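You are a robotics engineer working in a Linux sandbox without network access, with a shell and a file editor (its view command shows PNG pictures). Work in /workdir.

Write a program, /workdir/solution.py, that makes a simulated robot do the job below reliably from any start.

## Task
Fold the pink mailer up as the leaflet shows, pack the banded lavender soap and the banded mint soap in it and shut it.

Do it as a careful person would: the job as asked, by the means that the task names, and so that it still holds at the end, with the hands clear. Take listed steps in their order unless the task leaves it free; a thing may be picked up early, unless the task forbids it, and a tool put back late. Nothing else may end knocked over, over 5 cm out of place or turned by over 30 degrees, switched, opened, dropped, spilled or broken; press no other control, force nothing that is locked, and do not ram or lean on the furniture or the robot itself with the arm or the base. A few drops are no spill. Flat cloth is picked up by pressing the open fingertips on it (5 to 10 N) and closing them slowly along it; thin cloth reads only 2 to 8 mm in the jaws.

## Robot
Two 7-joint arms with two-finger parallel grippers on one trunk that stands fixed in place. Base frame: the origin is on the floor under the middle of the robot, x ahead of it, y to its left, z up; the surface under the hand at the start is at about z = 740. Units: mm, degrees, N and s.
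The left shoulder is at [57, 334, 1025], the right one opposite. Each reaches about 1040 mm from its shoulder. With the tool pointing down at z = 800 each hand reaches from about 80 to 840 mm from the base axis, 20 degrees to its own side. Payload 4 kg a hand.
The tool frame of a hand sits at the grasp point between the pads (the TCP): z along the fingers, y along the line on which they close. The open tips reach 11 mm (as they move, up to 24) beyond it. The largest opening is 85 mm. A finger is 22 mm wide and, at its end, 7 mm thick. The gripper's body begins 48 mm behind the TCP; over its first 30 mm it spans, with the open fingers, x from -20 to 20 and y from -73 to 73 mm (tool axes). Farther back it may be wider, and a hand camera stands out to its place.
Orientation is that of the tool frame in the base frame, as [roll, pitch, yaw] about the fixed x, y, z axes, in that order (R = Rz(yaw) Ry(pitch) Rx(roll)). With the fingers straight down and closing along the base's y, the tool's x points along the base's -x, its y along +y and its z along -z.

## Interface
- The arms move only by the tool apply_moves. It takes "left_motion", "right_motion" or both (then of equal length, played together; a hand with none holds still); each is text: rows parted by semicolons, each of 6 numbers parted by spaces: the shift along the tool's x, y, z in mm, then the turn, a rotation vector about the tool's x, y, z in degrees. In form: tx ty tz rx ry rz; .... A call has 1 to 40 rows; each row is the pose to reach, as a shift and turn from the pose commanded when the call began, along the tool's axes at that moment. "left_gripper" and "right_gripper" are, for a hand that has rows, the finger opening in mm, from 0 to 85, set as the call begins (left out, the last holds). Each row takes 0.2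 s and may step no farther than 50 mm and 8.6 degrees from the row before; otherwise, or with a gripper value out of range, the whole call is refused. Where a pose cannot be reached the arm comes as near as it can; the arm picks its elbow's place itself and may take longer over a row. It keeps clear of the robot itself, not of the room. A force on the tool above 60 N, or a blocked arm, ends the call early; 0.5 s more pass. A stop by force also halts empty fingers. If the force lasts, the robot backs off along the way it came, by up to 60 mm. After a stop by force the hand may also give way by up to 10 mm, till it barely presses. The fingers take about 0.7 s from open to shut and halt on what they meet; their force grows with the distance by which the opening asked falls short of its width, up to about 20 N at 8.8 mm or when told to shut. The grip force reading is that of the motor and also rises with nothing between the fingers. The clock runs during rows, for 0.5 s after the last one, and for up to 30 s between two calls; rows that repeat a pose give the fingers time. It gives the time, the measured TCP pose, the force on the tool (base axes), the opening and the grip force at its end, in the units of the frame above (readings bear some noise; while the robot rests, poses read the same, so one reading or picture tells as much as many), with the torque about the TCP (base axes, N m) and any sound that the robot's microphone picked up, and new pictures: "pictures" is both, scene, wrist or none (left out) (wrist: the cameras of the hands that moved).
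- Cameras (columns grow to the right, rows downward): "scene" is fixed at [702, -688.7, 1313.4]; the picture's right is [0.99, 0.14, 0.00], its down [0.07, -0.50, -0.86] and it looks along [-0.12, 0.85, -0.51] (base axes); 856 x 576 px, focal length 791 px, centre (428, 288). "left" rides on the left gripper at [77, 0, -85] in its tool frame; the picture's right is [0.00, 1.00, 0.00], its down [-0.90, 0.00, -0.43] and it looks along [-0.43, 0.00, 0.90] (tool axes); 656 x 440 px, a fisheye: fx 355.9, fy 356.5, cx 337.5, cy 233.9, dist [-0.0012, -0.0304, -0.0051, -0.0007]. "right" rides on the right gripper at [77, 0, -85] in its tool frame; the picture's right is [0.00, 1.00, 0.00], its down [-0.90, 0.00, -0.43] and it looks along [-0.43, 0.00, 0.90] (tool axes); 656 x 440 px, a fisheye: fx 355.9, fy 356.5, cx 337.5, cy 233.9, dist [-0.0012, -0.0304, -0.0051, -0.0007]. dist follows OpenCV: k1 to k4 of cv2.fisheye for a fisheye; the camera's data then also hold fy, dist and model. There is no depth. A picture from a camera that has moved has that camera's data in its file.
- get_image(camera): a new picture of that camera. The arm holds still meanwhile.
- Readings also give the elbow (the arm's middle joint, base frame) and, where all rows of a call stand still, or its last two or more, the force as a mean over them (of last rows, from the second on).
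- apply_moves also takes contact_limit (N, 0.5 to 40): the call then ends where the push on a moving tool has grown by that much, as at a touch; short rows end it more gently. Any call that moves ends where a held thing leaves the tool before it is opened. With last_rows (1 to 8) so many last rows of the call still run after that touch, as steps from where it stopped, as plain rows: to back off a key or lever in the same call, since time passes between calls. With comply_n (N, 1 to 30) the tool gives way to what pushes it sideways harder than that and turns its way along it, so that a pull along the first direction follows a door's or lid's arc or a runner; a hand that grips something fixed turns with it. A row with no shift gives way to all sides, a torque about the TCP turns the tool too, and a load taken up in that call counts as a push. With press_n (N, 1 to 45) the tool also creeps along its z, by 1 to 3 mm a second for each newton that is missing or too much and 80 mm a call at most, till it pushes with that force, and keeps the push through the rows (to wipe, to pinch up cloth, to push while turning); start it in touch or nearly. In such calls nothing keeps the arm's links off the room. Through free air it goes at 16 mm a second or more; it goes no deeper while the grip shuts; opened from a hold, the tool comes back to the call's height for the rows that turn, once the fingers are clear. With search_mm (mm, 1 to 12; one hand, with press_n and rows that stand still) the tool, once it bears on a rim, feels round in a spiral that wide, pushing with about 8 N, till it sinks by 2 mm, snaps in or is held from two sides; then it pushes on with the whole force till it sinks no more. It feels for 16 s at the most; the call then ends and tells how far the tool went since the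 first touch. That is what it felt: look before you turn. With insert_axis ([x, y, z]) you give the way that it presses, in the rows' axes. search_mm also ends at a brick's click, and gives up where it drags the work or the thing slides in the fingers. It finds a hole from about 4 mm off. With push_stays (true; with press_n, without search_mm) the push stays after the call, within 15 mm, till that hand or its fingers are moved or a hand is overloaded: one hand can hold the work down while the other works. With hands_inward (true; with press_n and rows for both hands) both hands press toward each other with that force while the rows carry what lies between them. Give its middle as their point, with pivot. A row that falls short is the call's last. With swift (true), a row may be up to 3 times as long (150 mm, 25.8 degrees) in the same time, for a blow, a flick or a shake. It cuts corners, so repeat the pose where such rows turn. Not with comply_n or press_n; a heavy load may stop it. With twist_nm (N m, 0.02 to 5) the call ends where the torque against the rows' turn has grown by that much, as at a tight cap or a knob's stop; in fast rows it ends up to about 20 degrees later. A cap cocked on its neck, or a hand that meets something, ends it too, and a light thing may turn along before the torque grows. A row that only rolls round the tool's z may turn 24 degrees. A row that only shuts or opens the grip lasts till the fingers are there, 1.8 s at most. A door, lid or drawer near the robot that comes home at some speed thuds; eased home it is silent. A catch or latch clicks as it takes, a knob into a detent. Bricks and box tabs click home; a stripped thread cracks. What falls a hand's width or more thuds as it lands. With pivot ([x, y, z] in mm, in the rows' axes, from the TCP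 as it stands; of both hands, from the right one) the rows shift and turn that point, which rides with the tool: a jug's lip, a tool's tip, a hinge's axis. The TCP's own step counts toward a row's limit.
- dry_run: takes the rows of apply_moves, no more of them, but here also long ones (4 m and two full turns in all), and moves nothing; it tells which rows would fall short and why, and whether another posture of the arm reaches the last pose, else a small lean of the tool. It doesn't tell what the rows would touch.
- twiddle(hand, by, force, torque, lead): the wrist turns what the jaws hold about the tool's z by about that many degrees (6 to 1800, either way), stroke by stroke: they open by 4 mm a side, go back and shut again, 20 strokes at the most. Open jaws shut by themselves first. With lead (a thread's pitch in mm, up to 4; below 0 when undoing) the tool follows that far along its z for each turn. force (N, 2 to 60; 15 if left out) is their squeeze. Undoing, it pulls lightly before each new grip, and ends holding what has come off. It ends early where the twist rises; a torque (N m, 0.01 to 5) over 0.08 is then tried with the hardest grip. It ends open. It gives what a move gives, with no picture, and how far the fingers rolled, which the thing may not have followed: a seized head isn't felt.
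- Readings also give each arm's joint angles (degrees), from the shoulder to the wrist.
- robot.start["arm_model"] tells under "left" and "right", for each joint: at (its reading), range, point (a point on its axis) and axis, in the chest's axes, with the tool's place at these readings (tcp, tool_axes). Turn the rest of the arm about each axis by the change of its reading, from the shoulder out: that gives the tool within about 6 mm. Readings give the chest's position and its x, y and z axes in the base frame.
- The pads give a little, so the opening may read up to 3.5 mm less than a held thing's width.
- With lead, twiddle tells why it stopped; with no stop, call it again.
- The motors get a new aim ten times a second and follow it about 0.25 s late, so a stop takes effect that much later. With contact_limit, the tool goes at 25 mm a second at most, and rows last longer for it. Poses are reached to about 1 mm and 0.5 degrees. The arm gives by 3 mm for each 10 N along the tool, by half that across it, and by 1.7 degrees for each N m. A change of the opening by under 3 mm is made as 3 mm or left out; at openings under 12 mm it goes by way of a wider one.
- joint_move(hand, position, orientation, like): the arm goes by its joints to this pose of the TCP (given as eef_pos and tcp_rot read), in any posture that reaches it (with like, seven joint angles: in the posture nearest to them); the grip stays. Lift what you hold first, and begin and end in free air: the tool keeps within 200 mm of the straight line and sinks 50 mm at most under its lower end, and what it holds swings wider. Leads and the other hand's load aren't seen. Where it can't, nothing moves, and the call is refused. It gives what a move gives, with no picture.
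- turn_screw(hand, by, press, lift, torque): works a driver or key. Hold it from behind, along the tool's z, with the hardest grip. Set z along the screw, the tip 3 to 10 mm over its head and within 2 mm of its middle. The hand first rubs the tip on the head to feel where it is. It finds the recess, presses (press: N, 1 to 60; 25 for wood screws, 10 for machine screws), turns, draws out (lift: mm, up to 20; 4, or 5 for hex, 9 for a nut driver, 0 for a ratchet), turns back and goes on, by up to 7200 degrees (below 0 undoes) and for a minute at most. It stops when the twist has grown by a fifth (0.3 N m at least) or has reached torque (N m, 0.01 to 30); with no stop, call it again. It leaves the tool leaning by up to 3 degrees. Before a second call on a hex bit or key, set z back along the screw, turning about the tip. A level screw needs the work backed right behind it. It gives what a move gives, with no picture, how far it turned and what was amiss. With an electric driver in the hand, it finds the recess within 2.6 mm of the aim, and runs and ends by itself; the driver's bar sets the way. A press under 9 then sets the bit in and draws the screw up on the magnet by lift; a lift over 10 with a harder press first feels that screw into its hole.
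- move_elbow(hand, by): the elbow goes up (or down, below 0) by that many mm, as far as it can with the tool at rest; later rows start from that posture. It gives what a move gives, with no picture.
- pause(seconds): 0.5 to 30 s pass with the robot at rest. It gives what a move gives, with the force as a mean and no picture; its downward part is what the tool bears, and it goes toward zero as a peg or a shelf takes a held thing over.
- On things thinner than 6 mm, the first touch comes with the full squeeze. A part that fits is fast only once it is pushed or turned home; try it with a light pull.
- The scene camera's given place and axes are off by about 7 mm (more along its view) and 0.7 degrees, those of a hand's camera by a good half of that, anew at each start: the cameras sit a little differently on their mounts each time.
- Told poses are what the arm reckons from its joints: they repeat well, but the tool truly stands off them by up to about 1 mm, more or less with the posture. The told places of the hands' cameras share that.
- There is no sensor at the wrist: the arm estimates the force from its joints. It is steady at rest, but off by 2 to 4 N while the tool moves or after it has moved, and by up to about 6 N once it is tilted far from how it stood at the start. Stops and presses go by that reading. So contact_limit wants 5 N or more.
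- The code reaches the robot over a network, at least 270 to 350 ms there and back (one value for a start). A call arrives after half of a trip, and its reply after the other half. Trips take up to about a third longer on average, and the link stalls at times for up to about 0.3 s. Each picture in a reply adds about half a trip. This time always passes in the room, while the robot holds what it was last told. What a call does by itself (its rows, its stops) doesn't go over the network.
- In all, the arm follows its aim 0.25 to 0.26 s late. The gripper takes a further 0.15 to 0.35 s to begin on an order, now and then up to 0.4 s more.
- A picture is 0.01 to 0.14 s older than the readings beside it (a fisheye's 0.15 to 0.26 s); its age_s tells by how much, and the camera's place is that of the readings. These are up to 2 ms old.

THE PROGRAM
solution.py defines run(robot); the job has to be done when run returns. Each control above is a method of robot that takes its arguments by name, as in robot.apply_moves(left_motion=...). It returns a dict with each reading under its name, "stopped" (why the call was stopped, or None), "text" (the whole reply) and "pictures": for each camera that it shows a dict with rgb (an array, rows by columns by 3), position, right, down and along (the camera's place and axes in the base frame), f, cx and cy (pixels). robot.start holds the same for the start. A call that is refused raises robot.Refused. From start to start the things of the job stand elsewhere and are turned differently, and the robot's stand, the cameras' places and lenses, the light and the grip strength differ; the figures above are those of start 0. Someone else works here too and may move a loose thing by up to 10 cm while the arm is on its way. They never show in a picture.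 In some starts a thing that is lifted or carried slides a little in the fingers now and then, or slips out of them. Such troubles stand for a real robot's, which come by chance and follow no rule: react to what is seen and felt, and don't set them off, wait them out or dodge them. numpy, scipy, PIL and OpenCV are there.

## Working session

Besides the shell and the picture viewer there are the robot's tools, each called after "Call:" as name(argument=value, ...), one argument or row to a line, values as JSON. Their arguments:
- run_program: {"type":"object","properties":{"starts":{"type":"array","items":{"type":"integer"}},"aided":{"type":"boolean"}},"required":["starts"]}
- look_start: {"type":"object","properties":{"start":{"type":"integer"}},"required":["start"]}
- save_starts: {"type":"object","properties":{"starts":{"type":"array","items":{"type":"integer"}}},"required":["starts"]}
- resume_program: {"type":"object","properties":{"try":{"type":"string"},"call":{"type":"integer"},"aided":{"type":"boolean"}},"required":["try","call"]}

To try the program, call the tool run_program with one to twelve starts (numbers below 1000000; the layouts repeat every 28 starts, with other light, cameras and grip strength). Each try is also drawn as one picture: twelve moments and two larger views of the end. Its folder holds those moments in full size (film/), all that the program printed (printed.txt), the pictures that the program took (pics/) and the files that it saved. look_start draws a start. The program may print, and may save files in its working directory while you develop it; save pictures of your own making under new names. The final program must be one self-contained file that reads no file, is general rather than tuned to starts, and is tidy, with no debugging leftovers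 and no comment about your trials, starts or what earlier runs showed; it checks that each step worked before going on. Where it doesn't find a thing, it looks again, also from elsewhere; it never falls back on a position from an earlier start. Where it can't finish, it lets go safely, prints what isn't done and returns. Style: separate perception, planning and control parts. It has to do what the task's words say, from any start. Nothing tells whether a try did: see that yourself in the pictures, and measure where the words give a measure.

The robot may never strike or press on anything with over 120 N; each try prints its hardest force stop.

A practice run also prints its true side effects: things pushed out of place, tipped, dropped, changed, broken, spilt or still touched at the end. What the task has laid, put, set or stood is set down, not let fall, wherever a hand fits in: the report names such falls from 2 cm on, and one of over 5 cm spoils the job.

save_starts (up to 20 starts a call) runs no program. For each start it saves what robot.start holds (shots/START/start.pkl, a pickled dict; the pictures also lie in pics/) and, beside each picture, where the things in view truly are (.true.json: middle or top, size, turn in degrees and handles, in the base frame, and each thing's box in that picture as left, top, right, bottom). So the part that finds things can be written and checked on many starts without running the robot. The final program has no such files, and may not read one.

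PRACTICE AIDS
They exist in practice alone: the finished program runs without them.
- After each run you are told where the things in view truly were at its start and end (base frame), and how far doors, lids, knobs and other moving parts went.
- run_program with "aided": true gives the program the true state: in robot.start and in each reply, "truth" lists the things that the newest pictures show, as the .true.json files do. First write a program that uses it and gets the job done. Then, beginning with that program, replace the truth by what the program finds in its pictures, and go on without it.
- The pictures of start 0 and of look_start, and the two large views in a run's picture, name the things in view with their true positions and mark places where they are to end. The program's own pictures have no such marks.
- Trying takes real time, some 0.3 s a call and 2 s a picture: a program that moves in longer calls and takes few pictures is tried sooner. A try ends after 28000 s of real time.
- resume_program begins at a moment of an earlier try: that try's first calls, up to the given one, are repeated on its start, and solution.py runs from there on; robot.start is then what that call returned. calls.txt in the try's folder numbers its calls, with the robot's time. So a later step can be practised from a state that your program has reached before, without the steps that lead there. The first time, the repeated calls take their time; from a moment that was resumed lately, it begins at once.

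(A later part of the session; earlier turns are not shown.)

```bash
cd /workdir && cat src/40_strokes.py src/60_control.py dev/base.py
```

```text
# Hand paths are written for the right hand in the mailer's frame; the left hand plays their mirror image.
# A crease keeps about 0.6 of the angle that it was bent to, so each is bent well past a right angle.

STIFFNESS = 2.8  # N per mm with which the arm gives along the tool


@dataclass
class Move:
    """Tool poses that are played in one go."""
    poses: list
    width: float = None  # opening of the jaws, set as the move begins
    settle: int = 0      # rows at rest after the last pose
    dwell: float = 0     # seconds to stay there
    step: float = 40     # longest row
    push: float = 0      # force with which the hand should then bear down


def poses_of(moves, hand, frame=np.eye(4)):
    return [frame @ (mirrored(p) if hand == 'left' else p) for move in moves for p in move.poses]


class Hold:
    """Fingertips pressed down on the card."""

    def __init__(self, touch, width, force, hover=25):
        heights = (5, 1, -2, -6, -force / STIFFNESS - 1.5)
        self.touch = touch
        self.down = [Move([raised(touch, hover)], width),
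                     Move([raised(touch, z) for z in heights], settle=1, step=25, push=force)]
        self.up = [Move([raised(touch, 10), raised(touch, hover)])]

    @classmethod
    def on_blank(cls, x, y, lean, camera, width=0, force=30, hover=25):
        touch = tool((x, y, 0), camera, leaning(0, lean), width)
        return cls(raised(touch, CARD - apply(touch, finger_outline(width))[:, 2].min()), width, force, hover)


class Edge:
    """Finger poses at the free edge of a flat panel: X runs outward from its crease, Y along it."""

    def __init__(self, x, y, outward, length, width, camera_inward):
        self.frame = pose((x, y, 0), rot('z', outward))
        self.length, self.width = length, width
        self.facing = 1 if camera_inward else -1
        self.half = width / 2 + 7.5

    def finger(self, X, Z, which=0, up=0, yaw=0, roll=0, pitch=0, Y=0):
        """Puts a finger's inner side, up from its tip, at (X, Z); which is the finger at +Y or -Y."""
        lean = rot('y', pitch) @ rot('z', yaw) @ rot('x', roll)
        offset = (11 * self.facing, self.facing * which * self.half, -up)
        return self.frame @ tool((X, Y + which * self.half, Z), 90 + 90 * self.facing, lean, self.width, offset)

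    def pry(self, lead, squeeze, rise, curl=0.0):
        """One finger lifts the edge by friction while the other stays low and then takes it on its face.

        Gives the moves and the hand's roll at their end.
        """
        yaw, X = 6 * lead, self.length

        def roll(height):
            return lead * np.degrees(np.arcsin(height / 2 / self.half))

        def spun(hand_pose, which):
            pivot = np.array([X - squeeze - curl * rise ** 2, which * self.half, rise])
            return self.frame @ pose(pivot, rot('z', -yaw)) @ pose(-pivot) @ inverse(self.frame) @ hand_pose

        meet = [self.finger(X + gap, z, lead, yaw=yaw) for gap, z in ((8, 8), (4, -0.5), (-squeeze, -0.5))]
        lift = [self.finger(X - squeeze - curl * z * z, z - 0.5, lead, yaw=yaw, roll=roll(z)) for z in (rise / 2, rise)]
        lift.append(spun(lift[-1], lead))
        lift.append(spun(lift[-1], -lead))
        return [Move([self.finger(X + 8, 20)], self.width), Move(meet, step=6), Move(lift)], roll(rise)

    def push(self, angle, up=12, deeper=0):
        """Both fingers behind the panel when it stands at an angle."""
        radius = self.length - deeper - (up if angle > 90 else 0)
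        return self.finger(radius * cos(angle) + 1.5 * sin(angle), 1.5 + radius * sin(angle) - 1.5 * cos(angle),
                           up=0 if angle > 90 else up)


class FrontWall:
    """Lifts the wall while the other hand holds close by, then creases it while that hand holds farther off."""

    name = 'front wall'

    def __init__(self):
        edge = Edge(35, -HALF_DEPTH, -90, 64.5, 20, camera_inward=False)
        self.lift, roll = edge.pry(-1, squeeze=8, rise=8, curl=1 / 130)
        path = [edge.finger(edge.length * cos(a) + 1.5 * sin(a) - 8, 1.5 + edge.length * sin(a) - 1.5 * cos(a),
                            1, 7, 6 * left, roll * left) for a, left in ((11, 0.75), (17, 0.5), (23, 0.25), (30, 0))]
        path += [edge.push(a, 7 + (a - 30) / 12, 7 * (90 - a) / 60) for a in np.linspace(37, 88, 8)]
        self.lift.append(Move(path + [edge.push(a) for a in np.linspace(88, 30, 5)]))
        self.crease = [Move([edge.push(a) for a in np.linspace(30, 150, 12)], settle=1, dwell=2),
                       Move([edge.push(a) for a in np.linspace(150, 65, 8)] + [edge.finger(48, 85)])]
        self.holds = Hold.on_blank(-25, 5, 45, 90), Hold.on_blank(35, 25, 40, 90, force=25)


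class BackWall:
    """Gets under the tuck flap's side edge, raises wall and lid as one, then creases the wall low down."""

    name = 'back wall'

    def __init__(self):
        edge = Edge(0, 243, 0, 71.5, 12, camera_inward=True)
        self.lift, roll = edge.pry(1, squeeze=4, rise=7)
        under = [edge.finger(edge.length - inward, 176 * sin(a), -1, up, -6 * left, roll * left, pitch,
                             Y=HALF_DEPTH + 176 * cos(a) - 243 + edge.half)
                 for a, up, pitch, left, inward in ((3.5, 5, 8, 0.7, 4), (5, 5, 22, 0.3, 3.5), (7, 8, 37, 0, 2.5),
                                                    (10, 16, 48, 0, 0))]
        self.lift += [Move(under), Move([self.behind(a) for a in (12, 20, 30, 40, 50, 60, 70, 60, 48, 37, 25)], 0)]
        over = [self.behind(*row) for row in (
            (100, 183, 58, 48, 15), (110, 175, 55, 45, 28), (115, 140, 50, 42, 32), (120, 105, 45, 36, 35, 4),
            (126, 75, 40, 28, 35, 2), (134, 55, 30, 20, 30, 0), (141, 50, 10, 12, 0, 0), (150, 48, 5, 10, 0, 0),
            (157, 48, 5, 10, 0, 0))]
        back = over[::-1] + [self.behind(a) for a in (90, 80, 70)]
        self.crease = [Move([self.behind(a) for a in np.linspace(40, 90, 6)] + over, settle=1, dwell=14),
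                       Move(back + [shifted(back[-1], 70, 10, 10)])]
        self.holds = Hold.on_blank(-10, 8, 30, 0, hover=80), Hold.on_blank(168, 0, 20, 0, width=70, hover=80)

    @staticmethod
    def behind(angle, height=186, x=60, lean=50, toward=0, bend=6):
        """Fingers behind the wall at its angle, at a distance up from its crease; the lid bends on a little."""
        top = np.array([0, HALF_DEPTH + WALL * cos(angle), 1.5 + WALL * sin(angle)])
        along = np.array([0, cos(angle + bend), sin(angle + bend)])
        normal = np.array([0, sin(angle + bend), -cos(angle + bend)])
        hand = tool(top + (x, 0, 0) + (height - WALL) * along, 180, leaning(toward, lean))
        return touching(hand, top, normal, lambda p: p[:, 0] < (71.5 if angle < 105 else 135))


class Pinch:
    """Holds the box by its front wall, which also sets that wall upright."""

    def __init__(self):
        def at(y):
            return tool((28, y, 16), 0, leaning(0, 18), CARD)

        self.grip = at(-HALF_DEPTH)
        self.close = [Move([backed(at(-60), 75)], 34), Move([backed(at(-59), 35), self.grip], step=20),
                      Move([self.grip], 0, settle=3)]
        self.down = [Move([raised(self.grip, -4)])]
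        self.up = [Move([self.grip], 26, settle=2), Move([backed(self.grip, 30), backed(self.grip, 85)])]


def fold_ear(end):
    """Folds the ear of the back wall (end 1) or the front wall (end -1) in."""
    wall = 85 if end > 0 else 90
    up, inward = np.array([0, end * cos(wall), sin(wall)]), np.array([0, -end * sin(wall), cos(wall)])
    root, out = np.array([85, HALF_DEPTH * end, 1.5]), np.array([1, 0, 0])

    def behind(angle):
        along, normal = cos(angle) * out + sin(angle) * inward, sin(angle) * out - cos(angle) * inward
        lean = np.interp(angle, [45, 130], [42, 32]) if end > 0 else 30
        toward = np.interp(angle, [0, 110], [0, -50 if end > 0 else 15])
        hand = tool(root + 34 * along + 24 * up, toward, leaning(toward, lean))
        return touching(hand, root, normal, lambda p: ((p - root) @ along < 52) & ((p - root) @ up < WALL))

    path = [behind(a) for a in np.linspace(-5, 162 if end > 0 else 146, 14)]
    return [Move([backed(behind(-30), 85)], 0), Move([behind(-30)] + path, settle=1, dwell=4),
            Move(path[-2:4:-1] + [backed(path[5], 85)])]


def right_back_wall():
    """Pushes the flat wing forward: a back wall that leans out props the side wall open with its ear."""
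    def at(x, y):
        return tool((x, y, 112), 0, leaning(0, 50))

    return [Move([at(170, 135)], 0), Move([at(100, 135), at(100, 79), at(100, 59)], settle=2, step=15),
            Move([at(100, 100), at(190, 100)])]


class SideWall:
    """Raises the side flap, rolls its inner wall over between the jaws and presses its tabs home."""

    def __init__(self):
        edge = Edge(HALF_WIDTH, 0, 0, 134, 12, camera_inward=True)
        self.lift, roll = edge.pry(1, squeeze=4, rise=7)
        under = [edge.finger(edge.length * cos(a) - inward, edge.length * sin(a), -1, up, -6 * left, roll * left, pitch)
                 for a, up, pitch, left, inward in ((4.5, 5, 8, 0.7, 4), (7, 5, 20, 0.3, 3.5), (11, 8, 32, 0, 3),
                                                    (17, 14, 40, 0, 2))]
        self.lift.append(Move(under))
        rise = [self.behind(a, 12, d, 40, 180) for a, d in ((22, 50), (32, 46), (42, 42), (52, 38), (62, 35), (72, 33))]
        rise += [self.behind(80, 12, 33, 32, 180), self.behind(84, 12, 33, 30, 135, 8), self.behind(84, 12, 33, 30, 90, 15)]
        wide = 44
        over = [self.behind(91, bend, 34 - bend / 22, 25, 90, 15, wide) for bend in (15, 30, 45, 60, 75, 90)]
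        over += [self.astride(42, wide, 18, 91), self.astride(34, wide, 9), self.astride(26, wide), self.astride(20, wide)]
        self.roll = [Move(rise, 0),
                     Move([self.behind(84, 12, 33, 30, 90, 15, wide * k) for k in (0.3, 0.6, 0.9, 1)], wide), Move(over)]
        shut = self.astride(20, 10)
        self.close = [Move([self.astride(20, 24)], 24, settle=2), Move([shut], 0, settle=3),
                      Move([shut], 24, settle=2), Move([backed(shut, 75)])]

        def above(z):
            return tool((83, 4, z), 90, rot('x', 15), offset=(11, 0, 0))

        self.seat = [Move([above(88)], 0, settle=2), Move([above(z) for z in (76, 71, 67, 63, 59)], settle=2),
                     Move([above(70), above(100)])]
        self.leave = [Move([shifted(above(140), 40, -30)])]

    @staticmethod
    def behind(angle, bend, distance, lean, camera, tilt=0, width=0):
        """The inner finger on the inner wall, at a distance from the wall top, which is bent over by so much."""
        def ray(degrees):
            return np.array([cos(degrees), 0, sin(degrees)])

        top = np.array([HALF_WIDTH, 0, 1.5]) + 65.2 * ray(angle) + 6.9 * ray(angle + bend / 2)
        along, outline = ray(angle + bend), finger_outline(width)
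        hand = tool(top + distance * along, camera, rot('x', tilt) @ leaning(0, lean), width,
                    (0, -width / 2 - 3.75 if width else 0, 0))
        return touching(hand, top, ray(angle + bend - 90), lambda p: (p - top) @ along < 63,
                        outline=outline[outline[:, 1] < 0] if width else outline)

    @staticmethod
    def astride(z, width, lean=0, x=89.5):
        """Jaws around the double wall, the outer finger against it."""
        return tool((x, 0, z), 90, rot('x', 15) @ leaning(0, lean), width, (0, width / 2, 0))


def hold_on_rim():
    """Holds the box by the outer edge of a finished side wall, clear of the lid's way."""
    hold = Hold(tool((89.6, -22, RIM), 0, leaning(0, 15), 24, (-3, 0, 0)), 24, 18)
    away = shifted(hold.touch, 60, -20, 70)
    hold.down.insert(0, Move([away], 24))
    hold.up.append(Move([away]))
    return hold


def fold_wing():
    def behind(angle):
        root = np.array([77, HALF_DEPTH + np.interp(angle, [70, 130], [0, 18]), 104])
        along, normal = np.array([cos(angle), -sin(angle), 0]), np.array([sin(angle), cos(angle), 0])
        toward = np.interp(angle, [0, 120], [0, -55])
        hand = tool(root + 40 * along, toward, leaning(toward, 40))
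        return touching(hand, root, normal, lambda p: ((p - root) @ along < 56) & (p[:, 2] < 150))

    path = [behind(a) for a in np.linspace(-5, 172, 15)]
    return [Move([backed(behind(-35), 90)], 0), Move([behind(-35)] + path, settle=1, dwell=6),
            Move(path[-2:5:-1] + [backed(path[6], 85)])]


class Lid:
    """Creases the tuck flap, then carries lid and flap down between two fingertips.

    The lid's angle is counted from upright. The back wall has play, so the lid may lean back at first.
    """

    WIDTH = 48

    def __init__(self, camera):
        self.camera, self.x = camera, 45 if camera else 15
        bend = [self.gripping(-22 * k, 114 * k) for k in np.linspace(0, 1, 13)]
        self.grip = [Move([self.gripping(-7, 7, 85)], 85), Move([self.gripping(-7, 7, d) for d in (45, 14)], step=25),
                     Move([self.gripping(-4, 4)], 0, settle=4)]
        self.crease = [Move(bend[1:], settle=1, dwell=8), Move([self.gripping(-10, 88), self.gripping(3, 62)]),
                       Move([self.gripping(-2, 64)], 30, settle=2), Move([self.gripping(-2, 64, d) for d in (50, 90)])]
        down = [self.on_flap(lid, flap, d) for lid, flap, d in ((-4, 60, 38), (-2, 70, 39), (0, 80, 40), (3, 90, 42))]
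        carry = [self.astride(a, np.interp(a, [6, 40], [108, 114]), (a - 6) * 40 / 58) for a in np.linspace(6, 64, 11)]
        corner, along, _ = self.corner(64, 114)
        tips = apply(carry[-1], [(0, side * self.WIDTH / 2, fingertip_reach(self.WIDTH)) for side in (1, -1)])
        behind = (corner - tips[tips[:, 1].argmax()]) @ along
        free = [self.on_lid(a, lean, behind) for a, lean in ((64, 30), (65, 20), (67, 10), (70, 0))]
        self.tuck = [Move([raised(down[0], 40)], self.WIDTH), Move(down + carry[:1], step=15), Move(carry[1:6]), Move(carry[6:]), Move(free)]
        self.press = [Move([self.on_lid(a, 0, behind) for a in (75, 80, 85, 90, 93)], settle=1, dwell=15),
                      Move([self.on_lid(a, 0, behind) for a in (90, 87, 84, 80, 70)] + [raised(free[-1], 60)])]

    def corner(self, lid, flap):
        """The flap's crease, and the directions along the lid toward it and along the flap from it."""
        along_lid, along_flap = (np.array([0, -sin(a), cos(a)]) for a in (lid, lid + flap))
        return np.array([self.x, HALF_DEPTH, 1.5 + WALL]) + LID * along_lid, along_lid, along_flap

    def gripping(self, lid, flap, distance=14):
        corner, _, along = self.corner(lid, flap)
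        return tool(corner + distance * along, self.camera, rot('x', lid + flap), CARD)

    def on_flap(self, lid, flap, distance):
        corner, _, along = self.corner(lid, flap)
        return tool(corner + distance * along + (0, self.WIDTH / 2, 2), self.camera, width=self.WIDTH)

    def astride(self, lid, flap, lean):
        """The rear fingertip on the lid and the front one on the flap."""
        corner, *directions = self.corner(lid, flap)
        normals = np.array([(d[2], -d[1]) for d in directions])
        half = rot('x', lean)[1:, 1] * self.WIDTH / 2
        middle = np.linalg.solve(normals, (normals * [corner[1:] - half, corner[1:] + half]).sum(1) + CARD / 2)
        return tool((self.x, *middle), self.camera, rot('x', lean), self.WIDTH)

    def on_lid(self, lid, lean, behind):
        corner, along, _ = self.corner(lid, 90)
        tip = corner - behind * along + CARD / 2 * np.array([0, along[2], -along[1]])
        return tool(tip - rot('x', lean)[:, 1] * self.WIDTH / 2, self.camera, rot('x', lean), self.WIDTH)


class SoapGrip:
    """Takes a soap across its width (in its frame, y along it) and lays it beside the middle of the box.

    The hand is tipped toward -y, so that its camera looks straight down and later clears the lid.
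    In the box it leans toward the middle as well, or the wide part of the fingers would meet the side wall.
    """

    def __init__(self, tilt, camera):
        grip = tool((0, 0, 7.5), camera, rot('x', tilt), SOAP[1])
        self.hover = [Move([raised(grip, 110)], 80)]
        self.take = [Move([raised(grip, z) for z in (40, 20, 8, 3)]), Move([grip], 0, settle=3), Move([raised(grip, 30)])]
        laid = pose((-7, 0, CARD + 0.5), rot('y', 15)) @ pose((-SOAP[1] / 2, 0, 0)) @ grip
        self.lower = [Move([raised(laid, 85)]), Move([raised(laid, z) for z in (60, 35, 15, 5, 0)])]
        self.let_go = [Move([laid], 60, settle=3), Move([backed(laid, 120)], step=25)]


# ========================================================================================= control


class Trouble(Exception):
    """A step didn't go as it should."""


class Hands:
    """Moves the hands through absolute poses and keeps the robot's last readings."""

    def __init__(self, robot):
        self.robot, self.reading = robot, robot.start
        self.commanded = {hand: self.measured(hand) for hand in HANDS}
        self.aim = dict(self.commanded)
        self.width = {hand: round(self.reading[hand + '_grip_width']) for hand in HANDS}
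        self.heard = ''

    def measured(self, hand):
        return pose(self.reading[hand + '_eef_pos'], rot('xyz', self.reading[hand + '_tcp_rot']))

    def joints(self, hand):
        return np.array(self.reading[hand + '_joint angles'])

    def opening(self, hand):
        return self.reading[hand + '_grip_width']

    def give(self, hand):
        """How far the hand is pushed off its aim."""
        return self.measured(hand)[:3, 3] - self.aim[hand][:3, 3]

    def call(self, control, **arguments):
        try:
            self.reading = getattr(self.robot, control)(**arguments)
        except self.robot.Refused as refusal:
            raise Trouble(f'the robot refused a move: {refusal}') from refusal
        self.heard += self.reading.get('heard') or ''
        if self.reading['stopped']:
            self.commanded = {hand: self.measured(hand) for hand in HANDS}
        return self.reading['stopped']

    def move(self, hand, poses, width=None, settle=0, step=40, carrying=False):
        """Takes a hand through poses in the base frame, while the other keeps its place and its push."""
        rows = subdivide(self.aim[hand], poses, step, 8) + poses[-1:] * settle
        interruptions = 0
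        while rows:
            rows = subdivide(self.commanded[hand], rows[:1], 45, 8) + rows[1:]
            batch, rows = rows[:40], rows[40:]
            arguments = {hand + '_motion': self.rows_text(hand, batch)}
            if width not in (None, self.width[hand]):
                arguments[hand + '_gripper'] = self.width[hand] = width
            other = OTHER[hand]
            if self.commanded[other] is not self.aim[other]:
                arguments[other + '_motion'] = self.rows_text(other, [self.aim[other]] * len(batch))
            self.commanded.update({hand: batch[-1], other: self.aim[other]})
            stopped = self.call('apply_moves', **arguments)
            self.aim[hand] = self.commanded[hand]
            if 'out of reach' in self.reading['text']:
                self.aim[hand] = self.commanded[hand] = self.measured(hand)
                raise Trouble(f'the {hand} hand fell short of a pose')
            if stopped:
                interruptions += 1
                if carrying or 'left the tool' not in stopped or interruptions > 3:
                    self.aim = dict(self.commanded)
                    raise Trouble(stopped)
                rows = batch[int(stopped.split('row ')[1].split()[0]) - 1:] + rows

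    def rows_text(self, hand, poses):
        changes = [inverse(self.commanded[hand]) @ p for p in poses]
        return '; '.join(' '.join(f'{v:.3f}' for v in (*c[:3, 3], *to_rotvec(c[:3, :3]))) for c in changes)

    def play(self, hand, moves, frame, carrying=False):
        for move in moves:
            self.move(hand, poses_of([move], hand, frame), move.width, move.settle, move.step, carrying)
            if move.push:
                missing = move.push / STIFFNESS - self.give(hand)[2]
                if missing > 6:
                    raise Trouble(f'the {hand} hand found nothing to press on')
                if missing > 1.5:
                    self.move(hand, [raised(self.aim[hand], -missing)])
            if move.dwell:
                self.call('pause', seconds=move.dwell)

    def swing(self, hand, goal, joints):
        """Goes by the joints, through free air, to a pose in a given posture."""
        self.aim[hand] = self.commanded[hand] = goal
        stopped = self.call('joint_move', hand=hand, position=goal[:3, 3].tolist(), like=joints.tolist(),
                            orientation=Rotation.from_matrix(goal[:3, :3]).as_euler('xyz', degrees=True).tolist())
        if stopped:
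            self.aim = dict(self.commanded)
            raise Trouble(stopped)

    def picture(self, camera):
        return self.robot.get_image(camera=camera)['pictures'][camera]


import pickle
np.set_printoptions(precision=1, suppress=True, linewidth=200)
class NoRoom:
    def clearance(s,balls,radii): return np.full(balls.shape[:-2],500.)
class Dev:
    """truth-based driver for experiments"""
    def __init__(s,robot,frame,tall=240):
        s.h=Hands(robot); s.p=Planner(robot.start if 'arm_model' in robot.start else MODEL,NoRoom()); s.frame=frame; s.tall=tall; s.holding=set(); s.T={}; s.told={}; s.n=0; s.log=[]; s.parking=False; s.rest={h:resting_pose(h) for h in HANDS}
        call=s.h.call
        def spy(c,**k):
            r=call(c,**k); s.n+=1; s.note(s.h.reading); s.log.append((c,k,{a:b for a,b in s.h.reading.items() if a!='pictures'}))
            if r: print('  STOP',r[:70])
            if s.h.reading.get('heard'): print('  heard',s.h.reading['heard'])
            return r
        s.h.call=spy; s.note(robot.start)
    def note(s,o):
        for t in o.get('truth') or []: s.T[t['name']]=t
    def look(s,c='scene'): s.note(s.h.robot.get_image(camera=c)); s.n+=1
    def show(s,tag,hand,look=True):
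        if look: s.look()
        m=s.T['pink mailer']; out=''
        for n,t in sorted(s.T.items()):
            if 'now' in t and n.startswith('pink') and abs(s.told.get(n,0)-t['now'])>=1:
                s.told[n]=t['now']; out+=' %s=%.0f'%(''.join(w[0] for w in n.split()[2:]).upper(),t['now'])
        print('%s [%d] t=%.0f %s e(%.1f,%.1f,%.1f) w%.0f | %d,%d y%d t%d%s'%(tag,s.n,s.h.reading['time_s'],hand[0].upper(),*(s.frame[:3,:3].T@s.h.give(hand)),s.h.opening(hand),*m['centre'][:2],m['yaw'],m['tilt'],out))
        pickle.dump(s.log,open('log.pkl','wb'))
    def enter(s,hand,moves,frame=None,poses=None):
        poses=poses or poses_of(moves,hand,s.frame if frame is None else frame); o=OTHER[hand]
        r=s.p.route(hand,s.h.joints(hand),s.h.aim[hand],poses,s.h.joints(o),o in s.holding,(s.frame,(-135,-70,0),(135,110,s.tall)))
        if r.score<8 and o not in s.holding and poses[0] is not s.rest[hand] and s.h.aim[o] is not s.rest[o] and not s.parking:
            s.parking=True; s.enter(o,None,poses=[s.rest[o]]); s.enter(hand,None,poses=poses); s.parking=False; return
        print('  route',hand,'%.0f'%r.score,len(r.swings),r.swings[-1][1].round())
        if r.rise[2,3]>s.h.aim[hand][2,3]+1: s.h.move(hand,[r.rise],step=45)
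        for p,q in r.swings:
            s.h.swing(hand,p,q)
            if np.abs(s.h.joints(hand)-q).max()>6: print('  got',s.h.joints(hand))
    def play(s,hand,moves,tags='',frame=None):
        tags=tags.split()
        for i,m in enumerate(moves):
            s.h.play(hand,[m],s.frame if frame is None else frame)
            if i<len(tags) and tags[i]!='-': s.show(tags[i],hand)
    def do(s,hand,moves,tags=''): s.enter(hand,moves); s.play(hand,moves,tags)
    def hold(s,hand,k): s.do(hand,k.down); s.holding.add(hand); s.show('held',hand,False)
    def free(s,hand,k): s.play(hand,k.up); s.holding.discard(hand)
    def side(s,hand):
        w=SideWall(); s.do(hand,w.lift+w.roll+w.close+w.seat+w.leave,'- - - under - - *down - *shut open - - *seat rel')
    def soap(s,hand,name):
        t=s.T[name]; c=np.array(t['centre']); az=bearing(c[:2]-s.p.arms[hand].shoulder[:2]); u=az+wrap(t['yaw']-az,180); F=on_table(c[0],c[1],u-90); g=SoapGrip(22,90)
        s.enter(hand,g.hover+g.take,F); s.play(hand,g.hover,'',F); s.look(hand); s.play(hand,g.take,'- grip lift',F)
        s.do(hand,g.lower+g.let_go,'- *set - out'); t=s.T[name]; print('  soap at',apply(inverse(s.frame),t['centre']),t['yaw'],t['tilt'])
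    def lid(s,hand,cam=180):
        l=Lid(cam); s.do(hand,l.grip+l.crease+l.tuck+l.press,'- - grip *tuck - - rel - *straddle half *in free *shut rel')
def run(robot):
    try: main(robot)
    except Trouble as e: print('TROUBLE',e)
```

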